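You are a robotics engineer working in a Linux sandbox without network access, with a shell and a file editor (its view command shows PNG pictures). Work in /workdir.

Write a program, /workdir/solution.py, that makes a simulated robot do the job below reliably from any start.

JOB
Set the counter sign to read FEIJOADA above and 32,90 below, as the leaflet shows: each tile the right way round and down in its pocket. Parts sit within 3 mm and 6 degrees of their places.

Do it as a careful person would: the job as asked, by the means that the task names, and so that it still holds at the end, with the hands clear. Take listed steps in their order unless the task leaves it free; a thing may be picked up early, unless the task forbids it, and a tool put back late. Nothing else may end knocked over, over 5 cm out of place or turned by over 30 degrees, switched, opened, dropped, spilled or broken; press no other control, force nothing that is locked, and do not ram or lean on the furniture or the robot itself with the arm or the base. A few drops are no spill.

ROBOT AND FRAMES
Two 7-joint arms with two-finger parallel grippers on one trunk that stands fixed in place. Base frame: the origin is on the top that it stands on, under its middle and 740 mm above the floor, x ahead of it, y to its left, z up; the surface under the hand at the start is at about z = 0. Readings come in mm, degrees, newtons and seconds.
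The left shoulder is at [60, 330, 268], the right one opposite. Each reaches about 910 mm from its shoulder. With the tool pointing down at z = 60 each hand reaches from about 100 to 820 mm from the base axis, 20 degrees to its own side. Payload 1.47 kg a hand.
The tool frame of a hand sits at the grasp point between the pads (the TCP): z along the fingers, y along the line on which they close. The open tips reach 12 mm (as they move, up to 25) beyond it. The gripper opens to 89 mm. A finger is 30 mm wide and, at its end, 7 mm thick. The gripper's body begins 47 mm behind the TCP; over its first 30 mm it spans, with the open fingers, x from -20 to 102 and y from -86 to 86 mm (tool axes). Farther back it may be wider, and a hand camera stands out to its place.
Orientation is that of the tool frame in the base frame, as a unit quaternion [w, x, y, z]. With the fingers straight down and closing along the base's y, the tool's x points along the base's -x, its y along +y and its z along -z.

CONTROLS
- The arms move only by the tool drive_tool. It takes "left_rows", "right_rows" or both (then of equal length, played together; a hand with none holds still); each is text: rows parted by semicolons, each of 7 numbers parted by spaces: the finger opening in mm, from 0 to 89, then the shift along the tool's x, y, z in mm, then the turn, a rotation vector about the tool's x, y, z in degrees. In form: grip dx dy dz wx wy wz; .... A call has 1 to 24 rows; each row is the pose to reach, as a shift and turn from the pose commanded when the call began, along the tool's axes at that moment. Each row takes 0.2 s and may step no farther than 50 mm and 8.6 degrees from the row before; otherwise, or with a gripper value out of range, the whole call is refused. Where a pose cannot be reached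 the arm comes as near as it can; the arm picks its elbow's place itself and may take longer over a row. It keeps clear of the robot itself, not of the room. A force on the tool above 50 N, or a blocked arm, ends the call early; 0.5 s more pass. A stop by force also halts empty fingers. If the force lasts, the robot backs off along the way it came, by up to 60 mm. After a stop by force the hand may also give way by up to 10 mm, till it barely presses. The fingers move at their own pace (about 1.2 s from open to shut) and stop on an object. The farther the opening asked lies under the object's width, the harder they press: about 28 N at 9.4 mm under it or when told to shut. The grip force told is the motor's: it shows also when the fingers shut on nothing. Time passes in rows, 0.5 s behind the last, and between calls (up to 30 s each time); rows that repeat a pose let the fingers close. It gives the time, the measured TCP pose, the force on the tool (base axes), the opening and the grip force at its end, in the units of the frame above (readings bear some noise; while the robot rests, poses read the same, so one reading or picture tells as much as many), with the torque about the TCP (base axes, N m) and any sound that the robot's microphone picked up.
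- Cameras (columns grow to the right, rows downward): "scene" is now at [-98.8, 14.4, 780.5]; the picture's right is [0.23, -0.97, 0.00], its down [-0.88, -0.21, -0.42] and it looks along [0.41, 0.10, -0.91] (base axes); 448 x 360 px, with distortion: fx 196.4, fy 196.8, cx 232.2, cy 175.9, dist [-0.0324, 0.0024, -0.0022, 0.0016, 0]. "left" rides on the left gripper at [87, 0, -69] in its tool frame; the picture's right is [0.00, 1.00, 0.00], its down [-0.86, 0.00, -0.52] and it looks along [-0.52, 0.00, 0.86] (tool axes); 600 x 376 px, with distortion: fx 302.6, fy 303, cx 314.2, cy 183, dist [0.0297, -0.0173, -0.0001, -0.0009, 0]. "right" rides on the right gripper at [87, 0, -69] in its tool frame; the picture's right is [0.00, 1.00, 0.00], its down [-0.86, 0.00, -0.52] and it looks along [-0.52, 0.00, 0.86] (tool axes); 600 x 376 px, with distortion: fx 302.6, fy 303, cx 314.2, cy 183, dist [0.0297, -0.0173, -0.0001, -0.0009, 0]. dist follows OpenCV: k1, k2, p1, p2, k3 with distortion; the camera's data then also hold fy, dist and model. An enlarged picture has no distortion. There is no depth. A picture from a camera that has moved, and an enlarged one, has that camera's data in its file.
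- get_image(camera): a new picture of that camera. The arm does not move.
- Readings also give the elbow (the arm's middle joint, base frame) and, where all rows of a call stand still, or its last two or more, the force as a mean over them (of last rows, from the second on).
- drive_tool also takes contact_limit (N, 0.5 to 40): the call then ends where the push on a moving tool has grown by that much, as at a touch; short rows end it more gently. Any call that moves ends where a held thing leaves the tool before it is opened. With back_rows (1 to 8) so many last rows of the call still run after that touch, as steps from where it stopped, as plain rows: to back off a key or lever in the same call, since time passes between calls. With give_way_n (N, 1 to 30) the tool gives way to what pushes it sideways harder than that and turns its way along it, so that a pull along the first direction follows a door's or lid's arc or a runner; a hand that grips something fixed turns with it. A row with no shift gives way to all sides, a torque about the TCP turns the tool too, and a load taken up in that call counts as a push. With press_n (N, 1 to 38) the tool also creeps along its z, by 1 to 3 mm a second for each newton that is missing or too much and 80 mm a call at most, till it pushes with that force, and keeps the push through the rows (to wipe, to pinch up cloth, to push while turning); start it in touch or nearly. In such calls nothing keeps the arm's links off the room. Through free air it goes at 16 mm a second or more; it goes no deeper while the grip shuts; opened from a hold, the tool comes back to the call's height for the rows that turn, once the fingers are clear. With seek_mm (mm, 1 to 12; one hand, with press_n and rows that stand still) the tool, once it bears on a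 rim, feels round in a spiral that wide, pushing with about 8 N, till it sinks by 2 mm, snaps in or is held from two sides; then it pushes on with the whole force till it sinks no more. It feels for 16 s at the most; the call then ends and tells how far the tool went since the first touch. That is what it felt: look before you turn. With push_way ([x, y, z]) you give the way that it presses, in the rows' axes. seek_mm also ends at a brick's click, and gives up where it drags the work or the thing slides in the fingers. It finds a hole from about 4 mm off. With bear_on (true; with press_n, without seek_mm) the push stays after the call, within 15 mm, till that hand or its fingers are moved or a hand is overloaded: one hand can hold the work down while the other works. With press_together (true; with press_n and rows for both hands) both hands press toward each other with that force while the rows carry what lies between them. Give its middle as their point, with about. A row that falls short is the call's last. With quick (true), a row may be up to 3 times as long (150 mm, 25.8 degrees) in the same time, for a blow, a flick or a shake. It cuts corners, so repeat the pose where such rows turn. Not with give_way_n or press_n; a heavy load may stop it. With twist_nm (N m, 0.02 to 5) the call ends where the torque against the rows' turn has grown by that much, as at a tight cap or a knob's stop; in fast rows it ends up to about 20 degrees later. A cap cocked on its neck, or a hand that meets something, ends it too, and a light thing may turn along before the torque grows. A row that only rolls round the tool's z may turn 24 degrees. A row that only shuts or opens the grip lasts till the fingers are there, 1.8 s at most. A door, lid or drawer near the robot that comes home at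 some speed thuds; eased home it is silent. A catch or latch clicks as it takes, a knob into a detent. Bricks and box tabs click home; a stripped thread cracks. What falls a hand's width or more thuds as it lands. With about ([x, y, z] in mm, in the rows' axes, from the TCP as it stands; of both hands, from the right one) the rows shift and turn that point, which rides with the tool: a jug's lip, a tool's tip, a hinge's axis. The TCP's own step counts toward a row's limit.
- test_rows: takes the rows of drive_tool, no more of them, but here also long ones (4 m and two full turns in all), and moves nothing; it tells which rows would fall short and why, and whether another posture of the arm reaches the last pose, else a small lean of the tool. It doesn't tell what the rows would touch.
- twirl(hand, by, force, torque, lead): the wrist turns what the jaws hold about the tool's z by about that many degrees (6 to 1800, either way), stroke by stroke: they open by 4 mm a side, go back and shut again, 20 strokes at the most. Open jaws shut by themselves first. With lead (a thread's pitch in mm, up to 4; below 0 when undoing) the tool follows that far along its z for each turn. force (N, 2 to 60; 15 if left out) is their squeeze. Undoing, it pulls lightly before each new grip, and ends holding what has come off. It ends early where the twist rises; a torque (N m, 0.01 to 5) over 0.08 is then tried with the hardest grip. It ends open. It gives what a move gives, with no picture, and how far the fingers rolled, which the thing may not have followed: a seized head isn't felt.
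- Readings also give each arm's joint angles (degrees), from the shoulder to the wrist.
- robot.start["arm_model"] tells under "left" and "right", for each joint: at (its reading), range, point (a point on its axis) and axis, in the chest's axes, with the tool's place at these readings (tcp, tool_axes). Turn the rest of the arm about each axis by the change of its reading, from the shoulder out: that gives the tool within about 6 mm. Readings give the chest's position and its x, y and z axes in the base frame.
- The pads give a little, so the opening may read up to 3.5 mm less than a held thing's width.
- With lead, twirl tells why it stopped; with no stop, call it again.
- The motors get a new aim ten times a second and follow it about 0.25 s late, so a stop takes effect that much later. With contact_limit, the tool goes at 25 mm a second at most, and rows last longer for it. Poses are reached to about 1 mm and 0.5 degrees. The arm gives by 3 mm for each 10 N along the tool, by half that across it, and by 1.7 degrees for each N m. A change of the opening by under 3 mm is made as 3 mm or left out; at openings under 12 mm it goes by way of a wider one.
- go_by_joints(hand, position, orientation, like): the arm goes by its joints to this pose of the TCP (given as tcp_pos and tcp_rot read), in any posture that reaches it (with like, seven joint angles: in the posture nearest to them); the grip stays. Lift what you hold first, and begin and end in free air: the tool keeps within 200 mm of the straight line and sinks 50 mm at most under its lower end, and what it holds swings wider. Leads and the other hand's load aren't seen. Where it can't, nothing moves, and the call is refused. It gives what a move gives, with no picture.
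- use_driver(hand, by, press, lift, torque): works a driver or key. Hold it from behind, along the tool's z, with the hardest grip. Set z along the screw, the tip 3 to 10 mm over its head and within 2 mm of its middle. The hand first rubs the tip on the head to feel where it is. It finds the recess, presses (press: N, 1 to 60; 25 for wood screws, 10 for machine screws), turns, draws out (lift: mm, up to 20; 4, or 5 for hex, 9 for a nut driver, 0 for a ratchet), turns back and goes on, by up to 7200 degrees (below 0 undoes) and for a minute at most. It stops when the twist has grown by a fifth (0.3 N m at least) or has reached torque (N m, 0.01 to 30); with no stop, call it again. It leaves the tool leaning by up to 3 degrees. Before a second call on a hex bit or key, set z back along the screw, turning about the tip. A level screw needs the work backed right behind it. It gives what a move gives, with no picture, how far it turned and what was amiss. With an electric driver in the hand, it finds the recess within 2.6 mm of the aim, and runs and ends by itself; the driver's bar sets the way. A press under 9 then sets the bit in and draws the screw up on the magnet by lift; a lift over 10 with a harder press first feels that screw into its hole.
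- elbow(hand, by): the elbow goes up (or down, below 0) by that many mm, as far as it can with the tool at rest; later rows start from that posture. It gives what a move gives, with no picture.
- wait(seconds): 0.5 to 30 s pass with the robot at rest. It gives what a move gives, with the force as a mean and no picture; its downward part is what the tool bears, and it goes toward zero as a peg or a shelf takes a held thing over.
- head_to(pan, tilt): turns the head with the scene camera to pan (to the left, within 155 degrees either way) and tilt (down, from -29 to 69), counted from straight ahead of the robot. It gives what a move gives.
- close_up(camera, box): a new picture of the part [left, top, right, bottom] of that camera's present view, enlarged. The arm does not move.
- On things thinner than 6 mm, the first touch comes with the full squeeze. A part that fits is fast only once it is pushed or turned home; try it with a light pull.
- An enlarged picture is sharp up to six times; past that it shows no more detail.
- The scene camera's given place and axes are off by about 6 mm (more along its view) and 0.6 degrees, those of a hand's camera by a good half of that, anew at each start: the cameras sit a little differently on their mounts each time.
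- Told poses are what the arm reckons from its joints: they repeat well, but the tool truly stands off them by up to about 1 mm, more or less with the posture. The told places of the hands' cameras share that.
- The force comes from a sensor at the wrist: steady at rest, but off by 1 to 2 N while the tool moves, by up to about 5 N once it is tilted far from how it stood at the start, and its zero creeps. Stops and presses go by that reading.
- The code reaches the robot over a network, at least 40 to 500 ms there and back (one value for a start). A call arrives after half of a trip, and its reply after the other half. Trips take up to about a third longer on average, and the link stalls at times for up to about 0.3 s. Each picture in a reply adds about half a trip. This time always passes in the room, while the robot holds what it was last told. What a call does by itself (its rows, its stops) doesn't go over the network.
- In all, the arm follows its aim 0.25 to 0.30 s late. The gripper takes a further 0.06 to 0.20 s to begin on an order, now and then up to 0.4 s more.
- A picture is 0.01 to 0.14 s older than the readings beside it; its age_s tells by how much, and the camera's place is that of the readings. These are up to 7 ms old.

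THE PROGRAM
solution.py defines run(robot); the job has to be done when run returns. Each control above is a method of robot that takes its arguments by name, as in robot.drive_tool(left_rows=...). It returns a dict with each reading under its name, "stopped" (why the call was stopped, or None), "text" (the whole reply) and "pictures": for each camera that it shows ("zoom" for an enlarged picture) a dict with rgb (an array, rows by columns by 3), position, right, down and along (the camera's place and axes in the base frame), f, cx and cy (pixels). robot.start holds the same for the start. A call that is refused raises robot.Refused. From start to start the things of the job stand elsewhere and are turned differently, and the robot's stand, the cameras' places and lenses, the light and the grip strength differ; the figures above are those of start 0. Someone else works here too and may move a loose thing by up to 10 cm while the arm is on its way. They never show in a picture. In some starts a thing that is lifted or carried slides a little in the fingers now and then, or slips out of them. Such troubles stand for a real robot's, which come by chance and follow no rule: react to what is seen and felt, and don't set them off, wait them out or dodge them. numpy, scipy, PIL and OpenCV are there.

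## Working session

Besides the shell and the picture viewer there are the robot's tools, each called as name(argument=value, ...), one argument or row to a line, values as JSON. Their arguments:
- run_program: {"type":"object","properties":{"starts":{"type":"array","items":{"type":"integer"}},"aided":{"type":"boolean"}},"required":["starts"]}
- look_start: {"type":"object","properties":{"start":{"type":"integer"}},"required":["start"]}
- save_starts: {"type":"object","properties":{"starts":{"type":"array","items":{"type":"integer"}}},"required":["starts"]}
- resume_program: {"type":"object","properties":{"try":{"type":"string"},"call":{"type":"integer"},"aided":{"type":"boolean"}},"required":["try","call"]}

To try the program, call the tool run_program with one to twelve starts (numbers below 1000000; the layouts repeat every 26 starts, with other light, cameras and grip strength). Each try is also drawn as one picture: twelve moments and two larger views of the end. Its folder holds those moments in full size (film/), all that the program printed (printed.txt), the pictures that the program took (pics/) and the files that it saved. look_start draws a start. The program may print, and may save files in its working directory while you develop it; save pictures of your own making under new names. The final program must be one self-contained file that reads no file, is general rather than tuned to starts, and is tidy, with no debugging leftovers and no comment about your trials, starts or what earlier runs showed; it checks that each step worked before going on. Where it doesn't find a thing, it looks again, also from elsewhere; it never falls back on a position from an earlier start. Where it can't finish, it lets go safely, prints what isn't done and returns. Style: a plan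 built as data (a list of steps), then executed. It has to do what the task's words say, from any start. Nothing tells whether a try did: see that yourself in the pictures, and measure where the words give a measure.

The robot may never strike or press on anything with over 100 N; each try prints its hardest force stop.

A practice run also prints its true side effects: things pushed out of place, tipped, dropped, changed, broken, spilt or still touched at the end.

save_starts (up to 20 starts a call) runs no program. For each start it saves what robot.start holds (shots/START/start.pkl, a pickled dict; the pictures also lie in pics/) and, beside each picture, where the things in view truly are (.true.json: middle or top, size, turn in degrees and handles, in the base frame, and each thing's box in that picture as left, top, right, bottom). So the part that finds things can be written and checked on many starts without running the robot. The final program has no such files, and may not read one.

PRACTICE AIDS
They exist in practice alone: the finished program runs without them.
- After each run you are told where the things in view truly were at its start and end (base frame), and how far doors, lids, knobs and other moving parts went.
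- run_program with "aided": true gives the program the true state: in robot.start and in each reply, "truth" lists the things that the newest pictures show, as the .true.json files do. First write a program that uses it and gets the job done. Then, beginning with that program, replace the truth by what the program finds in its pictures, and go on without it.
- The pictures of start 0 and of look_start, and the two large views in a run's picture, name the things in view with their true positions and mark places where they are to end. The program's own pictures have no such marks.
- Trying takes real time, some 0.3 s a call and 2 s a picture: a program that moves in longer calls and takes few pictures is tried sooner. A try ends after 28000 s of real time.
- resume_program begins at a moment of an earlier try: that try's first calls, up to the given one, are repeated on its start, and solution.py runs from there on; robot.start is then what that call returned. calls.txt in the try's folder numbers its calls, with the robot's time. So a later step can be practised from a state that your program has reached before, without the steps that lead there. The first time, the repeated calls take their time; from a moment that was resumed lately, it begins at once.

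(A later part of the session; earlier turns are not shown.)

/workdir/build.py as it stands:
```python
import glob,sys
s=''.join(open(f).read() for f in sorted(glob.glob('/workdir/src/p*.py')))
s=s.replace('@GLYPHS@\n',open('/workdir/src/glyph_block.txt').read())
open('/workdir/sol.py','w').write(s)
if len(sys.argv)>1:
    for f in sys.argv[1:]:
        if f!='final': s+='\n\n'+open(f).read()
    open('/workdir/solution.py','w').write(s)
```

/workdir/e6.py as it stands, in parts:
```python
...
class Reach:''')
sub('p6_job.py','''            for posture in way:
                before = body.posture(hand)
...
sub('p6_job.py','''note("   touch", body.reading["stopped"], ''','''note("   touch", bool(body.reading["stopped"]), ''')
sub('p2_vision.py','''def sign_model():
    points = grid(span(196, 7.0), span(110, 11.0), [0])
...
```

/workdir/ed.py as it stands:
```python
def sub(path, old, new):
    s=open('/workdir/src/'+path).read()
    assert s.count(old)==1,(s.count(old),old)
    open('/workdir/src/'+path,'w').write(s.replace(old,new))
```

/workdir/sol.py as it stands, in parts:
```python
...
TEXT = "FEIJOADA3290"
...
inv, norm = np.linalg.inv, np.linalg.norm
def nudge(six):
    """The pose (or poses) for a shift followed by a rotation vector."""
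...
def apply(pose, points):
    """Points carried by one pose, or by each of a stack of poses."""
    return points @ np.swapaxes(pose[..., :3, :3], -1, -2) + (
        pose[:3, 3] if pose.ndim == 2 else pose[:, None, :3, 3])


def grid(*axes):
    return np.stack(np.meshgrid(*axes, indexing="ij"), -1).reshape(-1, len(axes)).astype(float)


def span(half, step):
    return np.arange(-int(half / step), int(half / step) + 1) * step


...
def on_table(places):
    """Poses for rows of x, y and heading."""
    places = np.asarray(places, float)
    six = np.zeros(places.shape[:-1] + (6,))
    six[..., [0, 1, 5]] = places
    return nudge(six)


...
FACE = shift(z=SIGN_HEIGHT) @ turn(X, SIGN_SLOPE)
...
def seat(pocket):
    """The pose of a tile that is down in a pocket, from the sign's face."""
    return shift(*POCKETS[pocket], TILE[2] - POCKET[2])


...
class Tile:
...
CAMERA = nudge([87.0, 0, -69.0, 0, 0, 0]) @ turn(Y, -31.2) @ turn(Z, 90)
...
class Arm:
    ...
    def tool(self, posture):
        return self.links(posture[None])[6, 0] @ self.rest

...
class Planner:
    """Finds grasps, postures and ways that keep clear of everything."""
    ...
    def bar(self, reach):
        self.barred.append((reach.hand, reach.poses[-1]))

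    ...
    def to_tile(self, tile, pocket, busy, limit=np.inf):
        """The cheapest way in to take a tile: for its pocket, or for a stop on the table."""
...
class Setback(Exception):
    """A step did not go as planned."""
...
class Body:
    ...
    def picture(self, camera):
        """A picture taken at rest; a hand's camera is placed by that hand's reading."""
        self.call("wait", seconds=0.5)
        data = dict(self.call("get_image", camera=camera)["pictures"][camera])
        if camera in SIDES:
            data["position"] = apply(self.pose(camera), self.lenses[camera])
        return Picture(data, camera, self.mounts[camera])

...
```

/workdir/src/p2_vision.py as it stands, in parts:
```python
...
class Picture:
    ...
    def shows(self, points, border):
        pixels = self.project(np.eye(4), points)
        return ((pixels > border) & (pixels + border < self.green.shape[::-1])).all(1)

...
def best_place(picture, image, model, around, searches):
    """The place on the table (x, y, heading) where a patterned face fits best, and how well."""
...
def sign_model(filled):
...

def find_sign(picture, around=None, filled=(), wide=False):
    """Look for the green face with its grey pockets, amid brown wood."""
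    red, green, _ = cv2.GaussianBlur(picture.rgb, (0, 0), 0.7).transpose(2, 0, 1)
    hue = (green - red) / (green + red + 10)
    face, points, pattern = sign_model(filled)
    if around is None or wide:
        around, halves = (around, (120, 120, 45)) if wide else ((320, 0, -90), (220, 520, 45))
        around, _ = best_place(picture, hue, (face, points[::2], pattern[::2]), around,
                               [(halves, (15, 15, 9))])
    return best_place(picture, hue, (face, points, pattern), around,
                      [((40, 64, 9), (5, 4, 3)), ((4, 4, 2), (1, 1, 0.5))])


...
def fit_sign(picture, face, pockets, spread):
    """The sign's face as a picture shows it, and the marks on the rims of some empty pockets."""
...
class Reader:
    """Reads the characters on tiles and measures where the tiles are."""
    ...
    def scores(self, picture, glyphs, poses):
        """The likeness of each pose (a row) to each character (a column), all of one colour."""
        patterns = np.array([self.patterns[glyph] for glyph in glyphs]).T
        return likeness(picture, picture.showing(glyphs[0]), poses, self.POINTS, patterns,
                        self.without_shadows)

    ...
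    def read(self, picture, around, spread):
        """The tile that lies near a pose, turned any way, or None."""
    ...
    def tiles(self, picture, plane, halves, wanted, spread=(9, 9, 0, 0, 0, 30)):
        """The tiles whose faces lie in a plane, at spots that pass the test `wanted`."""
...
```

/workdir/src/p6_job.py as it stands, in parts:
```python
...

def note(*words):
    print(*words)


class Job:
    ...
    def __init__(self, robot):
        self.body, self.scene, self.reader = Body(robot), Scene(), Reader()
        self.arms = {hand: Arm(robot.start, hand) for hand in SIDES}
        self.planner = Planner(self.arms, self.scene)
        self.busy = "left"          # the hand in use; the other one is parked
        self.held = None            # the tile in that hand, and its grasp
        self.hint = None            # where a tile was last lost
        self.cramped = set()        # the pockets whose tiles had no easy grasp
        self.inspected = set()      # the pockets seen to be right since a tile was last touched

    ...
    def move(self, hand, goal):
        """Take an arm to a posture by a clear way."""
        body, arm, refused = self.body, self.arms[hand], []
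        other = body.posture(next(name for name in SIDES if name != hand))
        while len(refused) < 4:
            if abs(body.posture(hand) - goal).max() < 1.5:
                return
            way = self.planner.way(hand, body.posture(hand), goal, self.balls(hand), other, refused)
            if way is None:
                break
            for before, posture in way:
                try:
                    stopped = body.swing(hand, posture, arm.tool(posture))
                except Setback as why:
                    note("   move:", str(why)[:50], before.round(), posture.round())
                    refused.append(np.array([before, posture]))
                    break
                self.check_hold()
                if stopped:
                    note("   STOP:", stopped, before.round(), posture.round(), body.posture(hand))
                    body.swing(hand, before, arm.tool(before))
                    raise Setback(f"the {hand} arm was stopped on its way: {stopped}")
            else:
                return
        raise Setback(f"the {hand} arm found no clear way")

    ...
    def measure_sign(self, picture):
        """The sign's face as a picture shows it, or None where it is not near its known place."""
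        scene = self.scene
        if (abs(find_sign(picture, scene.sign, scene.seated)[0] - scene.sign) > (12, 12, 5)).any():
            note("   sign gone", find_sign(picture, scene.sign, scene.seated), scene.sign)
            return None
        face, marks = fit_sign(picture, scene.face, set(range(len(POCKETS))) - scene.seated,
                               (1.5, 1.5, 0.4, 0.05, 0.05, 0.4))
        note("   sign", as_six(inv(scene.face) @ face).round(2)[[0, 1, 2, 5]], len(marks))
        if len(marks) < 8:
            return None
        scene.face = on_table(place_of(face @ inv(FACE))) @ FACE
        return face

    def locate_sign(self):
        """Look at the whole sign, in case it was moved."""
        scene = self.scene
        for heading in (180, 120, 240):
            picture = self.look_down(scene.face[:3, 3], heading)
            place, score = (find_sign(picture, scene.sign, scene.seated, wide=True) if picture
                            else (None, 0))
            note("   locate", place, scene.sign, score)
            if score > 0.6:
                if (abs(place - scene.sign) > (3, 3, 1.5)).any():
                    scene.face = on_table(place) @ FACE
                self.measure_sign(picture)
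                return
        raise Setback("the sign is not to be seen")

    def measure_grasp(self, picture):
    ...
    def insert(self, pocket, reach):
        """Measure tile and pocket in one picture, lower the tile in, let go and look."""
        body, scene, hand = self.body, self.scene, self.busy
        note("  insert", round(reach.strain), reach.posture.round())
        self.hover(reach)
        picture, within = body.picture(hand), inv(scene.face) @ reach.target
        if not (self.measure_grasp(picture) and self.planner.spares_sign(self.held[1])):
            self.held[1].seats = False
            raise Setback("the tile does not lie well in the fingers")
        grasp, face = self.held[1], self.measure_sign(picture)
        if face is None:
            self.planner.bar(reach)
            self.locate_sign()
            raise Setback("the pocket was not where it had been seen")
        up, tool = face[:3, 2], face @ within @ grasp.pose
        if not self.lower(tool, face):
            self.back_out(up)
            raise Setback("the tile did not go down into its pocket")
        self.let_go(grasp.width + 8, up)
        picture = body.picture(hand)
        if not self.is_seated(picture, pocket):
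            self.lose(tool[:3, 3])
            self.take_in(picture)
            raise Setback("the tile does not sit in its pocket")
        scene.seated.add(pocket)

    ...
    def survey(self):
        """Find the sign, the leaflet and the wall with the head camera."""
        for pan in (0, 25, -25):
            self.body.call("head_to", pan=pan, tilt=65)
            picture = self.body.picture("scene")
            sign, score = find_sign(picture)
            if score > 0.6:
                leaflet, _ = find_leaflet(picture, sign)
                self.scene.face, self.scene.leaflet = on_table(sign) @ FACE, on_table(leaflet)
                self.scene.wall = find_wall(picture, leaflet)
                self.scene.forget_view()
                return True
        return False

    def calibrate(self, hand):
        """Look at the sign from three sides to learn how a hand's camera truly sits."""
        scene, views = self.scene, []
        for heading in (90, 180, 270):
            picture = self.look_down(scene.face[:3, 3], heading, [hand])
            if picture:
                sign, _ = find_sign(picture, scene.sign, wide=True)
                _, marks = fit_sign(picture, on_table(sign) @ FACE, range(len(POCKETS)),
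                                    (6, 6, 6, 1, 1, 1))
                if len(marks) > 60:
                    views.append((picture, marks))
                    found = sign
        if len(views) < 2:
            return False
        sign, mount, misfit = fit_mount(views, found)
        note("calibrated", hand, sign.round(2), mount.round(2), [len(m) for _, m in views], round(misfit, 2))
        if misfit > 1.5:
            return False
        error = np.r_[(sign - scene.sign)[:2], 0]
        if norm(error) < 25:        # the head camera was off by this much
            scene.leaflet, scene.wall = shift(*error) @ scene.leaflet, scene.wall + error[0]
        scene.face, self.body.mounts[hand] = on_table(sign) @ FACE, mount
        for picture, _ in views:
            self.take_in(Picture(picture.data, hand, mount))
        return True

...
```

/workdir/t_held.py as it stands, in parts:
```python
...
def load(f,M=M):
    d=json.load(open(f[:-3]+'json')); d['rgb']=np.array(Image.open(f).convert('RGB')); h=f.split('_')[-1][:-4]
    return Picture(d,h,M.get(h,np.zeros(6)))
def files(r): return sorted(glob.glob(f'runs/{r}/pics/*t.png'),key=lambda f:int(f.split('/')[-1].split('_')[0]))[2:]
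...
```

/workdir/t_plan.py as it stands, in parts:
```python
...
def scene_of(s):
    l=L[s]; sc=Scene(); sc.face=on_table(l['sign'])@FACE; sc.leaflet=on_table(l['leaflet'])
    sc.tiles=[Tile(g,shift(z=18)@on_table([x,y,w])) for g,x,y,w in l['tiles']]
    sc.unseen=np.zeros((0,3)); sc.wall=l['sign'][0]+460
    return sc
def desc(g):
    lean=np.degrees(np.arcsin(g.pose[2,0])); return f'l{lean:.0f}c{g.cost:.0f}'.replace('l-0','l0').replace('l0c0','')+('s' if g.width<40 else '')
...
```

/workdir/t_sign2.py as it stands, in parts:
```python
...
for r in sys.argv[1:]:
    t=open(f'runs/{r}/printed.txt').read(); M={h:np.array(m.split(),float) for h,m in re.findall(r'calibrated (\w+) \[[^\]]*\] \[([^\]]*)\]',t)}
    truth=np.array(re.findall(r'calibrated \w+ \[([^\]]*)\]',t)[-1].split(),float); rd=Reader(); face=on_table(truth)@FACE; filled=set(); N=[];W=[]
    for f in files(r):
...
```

```bash
cd /workdir; python3 build.py final; cat t_held.py | head -30; (time python3 t_plan.py 0 2 4 6 8 10 12 14 16 18 20 22 24 > view/plan_a.txt 2>&1) 2> view/ta.txt & (python3 t_plan.py 1 3 5 7 9 11 13 15 17 19 21 23 25 > view/plan_b.txt 2>&1); wait; cat view/plan_a.txt view/plan_b.txt view/ta.txt
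```

```text
from sol import *
import json,glob,sys
from PIL import Image
np.set_printoptions(precision=2,suppress=True,linewidth=160)
M={'left':np.array([0.67,3.84,1.4,-0.26,-0.24,-0.04]),'right':np.array([3.83,3.83,.75,.09,.31,.02])}
def load(f,M=M):
    d=json.load(open(f[:-3]+'json')); d['rgb']=np.array(Image.open(f).convert('RGB')); h=f.split('_')[-1][:-4]
    return Picture(d,h,M.get(h,np.zeros(6)))
def files(r): return sorted(glob.glob(f'runs/{r}/pics/*t.png'),key=lambda f:int(f.split('/')[-1].split('_')[0]))[2:]
if __name__=='__main__':
    rd=Reader(); G=[g for g in list_grasps() if g.seats and g.cost==0]; res={}
    F=files('011_start16')
    for f in F[6::2]:
        p=load(f); tool=p.told@inv(CAMERA)
        for names in ('FEIJOAD','3290'):
            sc=rd.scores(p,names,np.array([tool@g.load for g in G])); i,j=np.unravel_index(sc.argmax(),sc.shape)
            if sc.max()>.5:
                g=names[j]; pose=tool@G[i].load; q=rd.fit(p,g,pose,(3,1,3,.3,10,.3)); s=as_six(inv(pose)@q)*[1-2*i,1,1,1,1-2*i,1]
                if rd.score(p,g,q)>0: res.setdefault(g,[]).append(np.r_[s[[0,2,4]],rd.score(p,g,q)])
    for g,r in res.items(): r=np.array(r); print(' ',g,len(r),'x z pitch score',np.median(r,0),r.std(0),r[:,3].min().round(2))
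    P=[load(f) for f in F[:6]]
    for ps in (P[:3],P[3:]):
        print([find_leaflet([p],np.array([605,30,-92.]),[((24,24,6),(3,3,1.5))]) for p in ps], find_leaflet(ps,np.array([605,30,-92.]),[((24,24,6),(3,3,1.5))]))
        for p in ps:
            f,m=fit_sign(p,on_table([306,50,-90])@FACE,range(12),(6,6,6,1,1,1)); print(as_six(inv(on_table([306,50,-90])@FACE)@f),len(m))
0 F:R E:Rl15c19 I:L J:R O:L A:DRAG(168,-317;none)Ll40c0s!29[110.   0.]L D:R A:DRAG(68,422;none)Ll40c0s!56[ 19. 108.]Ll15c19 3:Ll30c75s 2:Rl15c47 9:DRAG(101,-251;none)Ll58c0s!28[84. 71.]L 0:L 31.5s legs 1.8 3
2 F:R E:L I:L J:L O:L A:DRAG(105,-244;none)Ll58c0s!28[ 19. 108.]L D:L A:Ll-15c77 3:Ll30c103s 2:L 9:L 0:L 12.3s legs 1.6 3
4 F:Rl-15c49 E:R I:L J:R O:R A:R D:R A:Rl-15c49 3:R!156 2:R 9:R 0:L 4.4s legs 1.6 3
6 F:Rl0c30s E:Ll15c47 I:L J:Rl15c19 O:R A:Rl-15c77!408 D:Rl15c19 A:DRAG(131,-411;l-28c127s!64)Rl40c0s!35[ 84. -71.]R 3:Rl30c45 2:R 9:Ll15c19 0:L 14.5s legs 2.1 3
8 F:R E:L I:L J:Ll0c30s>(450,360)L O:L A:Ll30c97 D:L A:DRAG(77,-243;none)Ll58c0s!44[ 19. 108.]L 3:L 2:R 9:L 0:L 15.3s legs 1.8 4
10 F:R E:Rl30c45!144 I:L J:L O:Ll15c19 A:L D:L A:L 3:Ll30c75s 2:L 9:Ll15c19 0:L 5.2s legs 1.6 3
12 F:L E:L I:L J:L O:L A:Rl30c45 D:R A:R 3:DRAG(62,245;none)Rl58c0s!45[  19. -108.]R 2:R 9:L 0:L 12.0s legs 1.8 3
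14 F:L E:Ll45c131 I:L J:L O:L A:L D:L A:L 3:Ll30c75s 2:Rl15c19 9:R 0:L 8.2s legs 1.7 3
16 F:L E:L I:L J:L O:Ll15c19 A:R D:R A:R 3:R 2:L 9:Ll15c19 0:L 3.9s legs 1.7 4
18 F:Rl15c19 E:Ll15c19 I:L J:L O:L A:Ll15c49!500 D:L A:Ll-15c77 3:Ll30c75s 2:R 9:Ll-15c79s 0:L 12.3s legs 1.8 4
20 F:Ll-15c79s>(450,-20)Ll15c19 E:DRAG(11,233;l-15c79s!189)Rl58c0s!48[ 84. -71.]Rl30c73 I:Ll30c45 J:Ll45c79 O:Rl15c19 A:Ll15c19 D:R A:R 3:Ll45c191s!318 2:Ll45c79 9:Rl-15c79s 0:Ll15c19 30.2s legs 1.7 3
22 F:L E:L I:L J:L O:L A:L D:L A:Ll15c19 3:Ll30c75s 2:Rl15c19 9:R 0:L 5.7s legs 1.5 2
24 F:R E:R I:L J:L O:L A:Ll15c47 D:L A:Ll-15c107s>(130,-20)Rl15c47 3:DRAG(159,335;none)Ll40c0s!104[103.  38.]L 2:L 9:L 0:L 15.2s legs 1.7 3
1 F:L E:L I:L J:L O:L A:L D:L A:L 3:DRAG(52,441;l-28c127s!14)Ll40c0s!36[-19. 108.]Ll-28c97 2:Rl15c19 9:Rl-15c79s 0:L 15.7s legs 1.5 3
3 F:R E:Rl15c19 I:L J:Ll30c45 O:L A:L D:R A:Ll15c19 3:Ll15c19 2:L 9:L 0:L 5.0s legs 1.7 3
5 F:Ll15c19 E:Rl30c45>(130,20)Ll15c47 I:Ll30c45 J:Ll30c45 O:Rl15c19 A:Ll15c19 D:R A:Rl15c19 3:Ll-28c127s 2:Ll45c79 9:Rl30c45 0:Ll15c19 21.7s legs 1.9 4
7 F:L E:L I:L J:L O:L A:L D:L A:L 3:Ll-28c97 2:Ll30c45 9:R 0:L 8.0s legs 1.7 3
9 F:R E:DRAG(176,-332;l-28c127s!13)Rl40c0s!54[ -19. -108.]Rl30c45 I:L J:L O:R A:L D:R A:Rl60c120/!121 3:Rl30c103s 2:R 9:Rl45c137s 0:L 24.9s legs 1.9 4
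11 F:R E:Rl-15c49 I:L J:L O:L A:Ll-15c49 D:L A:Ll-28c97 3:Rl15c49s 2:R 9:L 0:L 6.3s legs 1.7 3
13 F:R E:R I:L J:L O:L A:Rl-15c49 D:R A:L 3:R 2:R 9:Ll-15c101 0:L 6.0s legs 1.7 3
15 F:R E:L I:L J:L O:L A:Rl15c19 D:L A:DRAG(144,390;none)Ll40c0s!53[-19. 108.]Ll15c19 3:R 2:Rl0c30s>(370,-230)R 9:DRAG(130,-257;none)Ll40c0s!22[103.  38.]L 0:L 25.8s legs 1.8 3
17 F:R E:R I:L J:L O:L A:L D:R A:Ll-15c49 3:Ll30c75s 2:L 9:L 0:L 4.7s legs 1.6 3
19 F:R E:Rl30c45 I:L J:L O:L A:Ll-15c49 D:L A:Ll15c19 3:Ll30c103s 2:L 9:L 0:L 5.4s legs 1.7 3
21 F:L E:Rl15c19 I:L J:L O:L A:L D:L A:Ll15c19 3:Ll15c77s 2:Rl15c19 9:Rl15c47 0:L 7.8s legs 1.6 2
23 F:L E:Ll-15c49 I:Ll-15c49 J:L O:L A:Ll15c19 D:R A:DRAG(161,-351;none)Ll58c0s!63[103. -38.]R 3:DRAG(167,305;none)Rl40c0s!42[55. 95.]Ll15c49s 2:L 9:L 0:L 21.7s legs 1.7 3
25 F:Rl15c47 E:Rl15c19 I:Ll15c19 J:Ll0c30s>(410,600)Ll15c19 O:R A:L D:L A:L 3:Ll15c19>(330,640)Ll30c45 2:R 9:L 0:L 21.5s legs 1.9 4

real	2m51.720s
user	2m49.679s
sys	0m0.818s
```

```bash
cd /workdir; cat > t_sign3.py <<'EOF'
from t_held import *
import re,sol,time
rng=np.random.default_rng(0)
def hue_of(p):
    red, green, _ = cv2.GaussianBlur(p.rgb, (0, 0), 0.7).transpose(2, 0, 1)
    return (green - red) / (green + red + 10)
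OK=[];BAD=[]
for r in sys.argv[1:]:
    t=open(f'runs/{r}/printed.txt').read(); M={h:np.array(m.split(),float) for h,m in re.findall(r'calibrated (\w+) \[[^\]]*\] \[([^\]]*)\]',t)}
    truth=np.array(re.findall(r'calibrated \w+ \[([^\]]*)\]',t)[-1].split(),float); rd=Reader(); face=on_table(truth)@FACE; filled=set()
    for f in files(r):
        p=load(f,M); c=face[:3,3]; d=apply(inv(p.pose),c); tool=p.told@inv(CAMERA); l=apply(inv(face),tool[:3,3])
        for k in set(range(12))-filled:
            if p.shows((face@seat(k))[None,:3,3],20)[0] and rd.scores(p,TEXT[k],face@seat(k)@on_table(grid(span(4,2.),span(4,2.),[0]))).max()>.85: filled.add(k)
        if abs(d[0])<15 and abs(d[1])<15 and d[2]>250: pass
        elif (abs(l[:2])<(190,80)).all() and l[2]<110:
            h=hue_of(p); m=sign_model(filled)
            def two(at):
                a=best_place(p,h,m,at,[((4,4,2),(2,2,1))])[1]; q,b=find_sign(p,at,filled)
                _,marks=fit_sign(p,on_table(at)@FACE,set(range(12))-filled,(1.5,1.5,.4,.05,.05,.4))
                return a,b,len(marks)
            OK.append((*two(truth),len(filled),int(r[:3]),int(r.split('start')[1]),int(f.split("/")[-1].split('_')[0])))
            a=rng.uniform(0,6.28); off=np.r_[rng.uniform(20,100)*np.array([np.cos(a),np.sin(a)]),0]
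            BAD.append((*two(truth+off),*off[:2]))
            BAD.append((*two(truth+[0,40*rng.choice([-1,1]),0]),0,40))
OK=np.array(OK);BAD=np.array(BAD)
print(len(OK)); print(OK[np.argsort(OK[:,0])[:14]]); print(OK[np.argsort(OK[:,0]-OK[:,1])[:6]]); print(OK[np.argsort(OK[:,2])[:10]])
print(BAD[np.argsort(BAD[:,1]-BAD[:,0])[:25]]); print(np.percentile(BAD[:,1]-BAD[:,0],[5,10,25,50]))
EOF
python3 t_sign3.py 015_start0 015_start1 015_start2 015_start5 016_start16 017_start0 017_start12
```

```text
Traceback (most recent call last):
  File "/workdir/t_sign3.py", line 10, in <module>
    truth=np.array(re.findall(r'calibrated \w+ \[([^\]]*)\]',t)[-1].split(),float); rd=Reader(); face=on_table(truth)@FACE; filled=set()
                   ~~~~~~~~~~~~~~~~~~~~~~~~~~~~~~~~~~~~~~~~~~~~^^^^
IndexError: list index out of range
```

```bash
cd /workdir; grep -c calibrated runs/01[5-7]*/printed.txt; python3 t_sign3.py 015_start1 015_start2 015_start5 016_start16 017_start0 017_start12
```

```text
runs/015_start0/printed.txt:2
runs/015_start1/printed.txt:2
runs/015_start2/printed.txt:2
runs/015_start5/printed.txt:2
runs/016_start16/printed.txt:0
runs/017_start0/printed.txt:2
runs/017_start12/printed.txt:2Traceback (most recent call last):
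  File "/workdir/t_sign3.py", line 10, in <module>
    truth=np.array(re.findall(r'calibrated \w+ \[([^\]]*)\]',t)[-1].split(),float); rd=Reader(); face=on_table(truth)@FACE; filled=set()
                   ~~~~~~~~~~~~~~~~~~~~~~~~~~~~~~~~~~~~~~~~~~~~^^^^
IndexError: list index out of range
```

```bash
cd /workdir; python3 t_sign3.py 015_start0 015_start1 015_start2 015_start5 017_start0 017_start12
```

```text
143
[[  0.39   0.44  32.     9.    15.     5.   657.  ]
 [  0.39   0.44  32.     9.    15.     5.   642.  ]
 [  0.39   0.44  32.     9.    15.     5.   700.  ]
 [  0.39   0.44  32.     9.    15.     5.   693.  ]
 [  0.4    0.44  32.     9.    15.     5.   635.  ]
 [  0.4    0.44  32.     9.    15.     5.   685.  ]
 [  0.4    0.44  32.     9.    15.     5.   628.  ]
 [  0.4    0.45  32.     9.    15.     5.   671.  ]
 [  0.41   0.45  32.     9.    15.     5.   678.  ]
 [  0.41   0.41  37.     9.    15.     1.   821.  ]
 [  0.41   0.45  30.     9.    15.     5.   621.  ]
 [  0.42   0.44  32.     9.    15.     5.   664.  ]
 [  0.42   0.45  32.     9.    15.     5.   650.  ]
 [  0.43   0.44  32.     9.    15.     0.   448.  ]]
[[  0.39   0.44  32.     9.    15.     5.   657.  ]
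 [  0.39   0.44  32.     9.    15.     5.   642.  ]
 [  0.39   0.44  32.     9.    15.     5.   700.  ]
 [  0.39   0.44  32.     9.    15.     5.   693.  ]
 [  0.4    0.45  32.     9.    15.     5.   671.  ]
 [  0.4    0.44  32.     9.    15.     5.   635.  ]]
[[   0.75    0.75    0.     12.     15.      0.    569.  ]
 [   0.63    0.65    0.     12.     15.      1.    939.  ]
 [   0.66    0.67    0.     12.     15.      2.    552.  ]
 [   0.73    0.73    1.     11.     15.      1.    884.  ]
 [   0.62    0.62    6.     10.     15.      5.   1053.  ]
 [   0.64    0.65   14.     11.     15.      2.    545.  ]
 [   0.6     0.62   14.     11.     15.      1.    931.  ]
 [   0.67    0.68   15.     11.     15.      2.    528.  ]
 [   0.6     0.61   16.     11.     15.      1.    907.  ]
 [   0.48    0.49   16.      9.     15.      5.   1030.  ]]
[[  0.58   0.58  14.     0.    40.  ]
 [  0.58   0.58  13.     0.    40.  ]
 [  0.44   0.44   0.     0.    40.  ]
 [  0.48   0.48  44.     0.    40.  ]
 [  0.44   0.44   0.     0.    40.  ]
 [  0.44   0.44   0.     0.    40.  ]
 [  0.58   0.59  14.     0.    40.  ]
 [  0.58   0.58  14.     0.    40.  ]
 [  0.44   0.45   0.     0.    40.  ]
 [  0.44   0.44   0.     0.    40.  ]
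 [  0.44   0.45   0.     0.    40.  ]
 [  0.58   0.59  75.     0.    40.  ]
 [  0.18   0.19   0.   -84.48  10.12]
 [  0.44   0.45   0.     0.    40.  ]
 [  0.51   0.53  37.     0.    40.  ]
 [  0.42   0.44   0.    -3.32 -88.09]
 [  0.02   0.04   0.   -88.08  13.44]
 [  0.52   0.54  24.     0.    40.  ]
 [  0.41   0.43  21.     0.    40.  ]
 [  0.59   0.62  91.     0.    40.  ]
 [  0.43   0.45  38.     0.    40.  ]
 [  0.43   0.45   0.     7.6   48.39]
 [  0.42   0.45  38.     0.    40.  ]
 [  0.58   0.61  76.     0.    40.  ]
 [  0.58   0.61  77.     0.    40.  ]]
[0.02 0.04 0.1  0.19]
```

```bash
cd /workdir; cat > e7.py <<'EOF'
from ed import sub
sub('p2_vision.py','''def find_sign(picture, around=None, filled=(), wide=False):
    """Look for the green face with its grey pockets, amid brown wood."""
    red, green, _ = cv2.GaussianBlur(picture.rgb, (0, 0), 0.7).transpose(2, 0, 1)
    hue = (green - red) / (green + red + 10)
    face, points, pattern = sign_model(filled)
    if around is None or wide:
        around, halves = (around, (120, 120, 45)) if wide else ((320, 0, -90), (220, 520, 45))
        around, _ = best_place(picture, hue, (face, points[::2], pattern[::2]), around,
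                               [(halves, (15, 15, 9))])
    return best_place(picture, hue, (face, points, pattern), around,
                      [((40, 64, 9), (5, 4, 3)), ((4, 4, 2), (1, 1, 0.5))])
''','''def find_sign(picture, around, halves, filled=()):
    """Look for the green face with its grey pockets, amid brown wood, within some way of a
    place; tells where it fits best, and how well."""
    red, green, _ = cv2.GaussianBlur(picture.rgb, (0, 0), 0.7).transpose(2, 0, 1)
    hue = (green - red) / (green + red + 10)
    face, points, pattern = sign_model(filled)
    near = np.minimum(halves, (40, 64, 9))
    if (near < halves).any():
        around, _ = best_place(picture, hue, (face, points[::2], pattern[::2]), around,
                               [(halves, (15, 15, 9))])
    return best_place(picture, hue, (face, points, pattern), around,
                      [(near, (5, 4, 3)), ((4, 4, 2), (1, 1, 0.5))])
''')
sub('p6_job.py','''        if (abs(find_sign(picture, scene.sign, scene.seated)[0] - scene.sign) > (12, 12, 5)).any():
            note("   sign gone", find_sign(picture, scene.sign, scene.seated), scene.sign)
            return None
''','''        here, elsewhere = (find_sign(picture, scene.sign, halves, scene.seated)[1]
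                           for halves in ((0, 0, 0), (40, 64, 9)))
        if here < max(elsewhere - 0.1, 0.25):
            note("   sign gone", here, elsewhere, scene.sign)
            return None
''')
sub('p6_job.py','''            place, score = (find_sign(picture, scene.sign, scene.seated, wide=True) if picture
                            else (None, 0))
''','''            place, score = (find_sign(picture, scene.sign, SHOVE, scene.seated) if picture
                            else (None, 0))
''')
sub('p6_job.py','''            sign, score = find_sign(picture)
''','''            sign, score = find_sign(picture, (320, 0, -90), (220, 520, 45))
''')
sub('p6_job.py','''find_sign(picture, scene.sign, wide=True)''','''find_sign(picture, scene.sign, SHOVE)''')
sub('p6_job.py','''

def note(*words):''','''
SHOVE = (120, 120, 45)      # how far the sign may have been moved and turned between two looks


def note(*words):''')
sub('p6_job.py','''        if face is None:
            self.planner.bar(reach)
            self.locate_sign()
            raise Setback("the pocket was not where it had been seen")
        up, tool''','''        if face is None and not self.located:
            self.locate_sign()
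            raise Setback("the pocket was not where it had been seen")
        face, self.located = scene.face if face is None else face, False
        up, tool''')
sub('p6_job.py','''                self.measure_sign(picture)
                return
''','''                self.measure_sign(picture)
                self.located = True
                return
''')
sub('p6_job.py','''        self.hint = None            # where a tile was last lost
''','''        self.hint = None            # where a tile was last lost
        self.located = False        # the whole sign was seen since a tile was last lowered
''')
sub('p6_job.py','''            except Setback as why:
                print(f"{self.name}: {why}")
            except Impasse''','''            except (Setback, ValueError, cv2.error) as why:
                print(f"{self.name}: {why}")
                isinstance(why, Setback) or note(__import__("traceback").format_exc())
            except Impasse''')
EOF
python3 e7.py; python3 build.py final
cat > t_seat.py <<'EOF'
from t_plan import *
for s in (16,5,0,25):
  for k,kk,six in ((11,11,[0,0,-2,0,0,0]),(3,3,[1,2,3,0,8,0]),(3,4,[0,0,-2,0,0,0]),(8,8,[2,0,3,-8,0,5]),(0,0,[0,5,6,0,0,20]),(7,7,[0,0,-2.7,0,0,180]),(9,9,[0,0,-2,0,0,0])):
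    sc=scene_of(s); P=Planner(arms,sc); sc.seated=set(range(12))-{k,kk}; sc.tiles=[t for t in sc.tiles if t.glyph in 'RP5']
    t=Tile(TEXT[k],sc.face@seat(kk)@nudge(six)); sc.tiles.append(t); t0=time.time()
    r=P.to_tile(t,k,'left',330); r2=r or P.to_tile(t,k,'left')
    print(s,k,kk,six,bool(r),r2 and (r2.hand,desc(r2.grasp),round(r2.strain)),round(time.time()-t0,1))
EOF
python3 t_seat.py
```

```text
16 11 11 [0, 0, -2, 0, 0, 0] True ('left', 'l0c150', 14) 0.5
16 3 3 [1, 2, 3, 0, 8, 0] True ('left', '', 14) 0.0
16 3 4 [0, 0, -2, 0, 0, 0] True ('left', 'l0c150', 13) 0.5
16 8 8 [2, 0, 3, -8, 0, 5] True ('right', 'l15c19', 2) 0.1
16 0 0 [0, 5, 6, 0, 0, 20] True ('left', 'l0c28', 25) 0.2
16 7 7 [0, 0, -2.7, 0, 0, 180] True ('right', 'l0c150', 13) 0.7
16 9 9 [0, 0, -2, 0, 0, 0] True ('left', 'l0c150', 16) 0.6
5 11 11 [0, 0, -2, 0, 0, 0] True ('right', 'l0c150', 13) 0.6
5 3 3 [1, 2, 3, 0, 8, 0] True ('right', 'l15c19', 12) 0.2
5 3 4 [0, 0, -2, 0, 0, 0] True ('right', 'l15c169', 13) 0.8
5 8 8 [2, 0, 3, -8, 0, 5] True ('left', 'l45c131', 429) 2.8
5 0 0 [0, 5, 6, 0, 0, 20] True ('left', 'l15c19', 41) 0.1
5 7 7 [0, 0, -2.7, 0, 0, 180] True ('left', 'l0c150', 34) 0.5
5 9 9 [0, 0, -2, 0, 0, 0] True ('left', 'l45c229', 104) 1.3
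0 11 11 [0, 0, -2, 0, 0, 0] True ('left', 'l0c150', 14) 0.4
0 3 3 [1, 2, 3, 0, 8, 0] True ('left', '', 14) 0.0
0 3 4 [0, 0, -2, 0, 0, 0] True ('left', 'l0c150', 13) 0.4
0 8 8 [2, 0, 3, -8, 0, 5] True ('right', 'l15c19', 2) 0.1
0 0 0 [0, 5, 6, 0, 0, 20] True ('right', 'l0c28', 12) 0.2
0 7 7 [0, 0, -2.7, 0, 0, 180] True ('right', 'l0c150', 14) 0.6
0 9 9 [0, 0, -2, 0, 0, 0] True ('left', 'l0c150', 29) 0.5
25 11 11 [0, 0, -2, 0, 0, 0] True ('left', 'l0c150', 31) 0.5
25 3 3 [1, 2, 3, 0, 8, 0] True ('right', '', 13) 0.1
25 3 4 [0, 0, -2, 0, 0, 0] True ('right', 'l0c150', 12) 0.6
25 8 8 [2, 0, 3, -8, 0, 5] True ('right', 'l30c45', 19) 0.3
25 0 0 [0, 5, 6, 0, 0, 20] True ('right', 'l30c45', 8) 0.3
25 7 7 [0, 0, -2.7, 0, 0, 180] True ('left', 'l0c150', 14) 0.6
25 9 9 [0, 0, -2, 0, 0, 0] True ('right', 'l0c150', 13) 0.6
```

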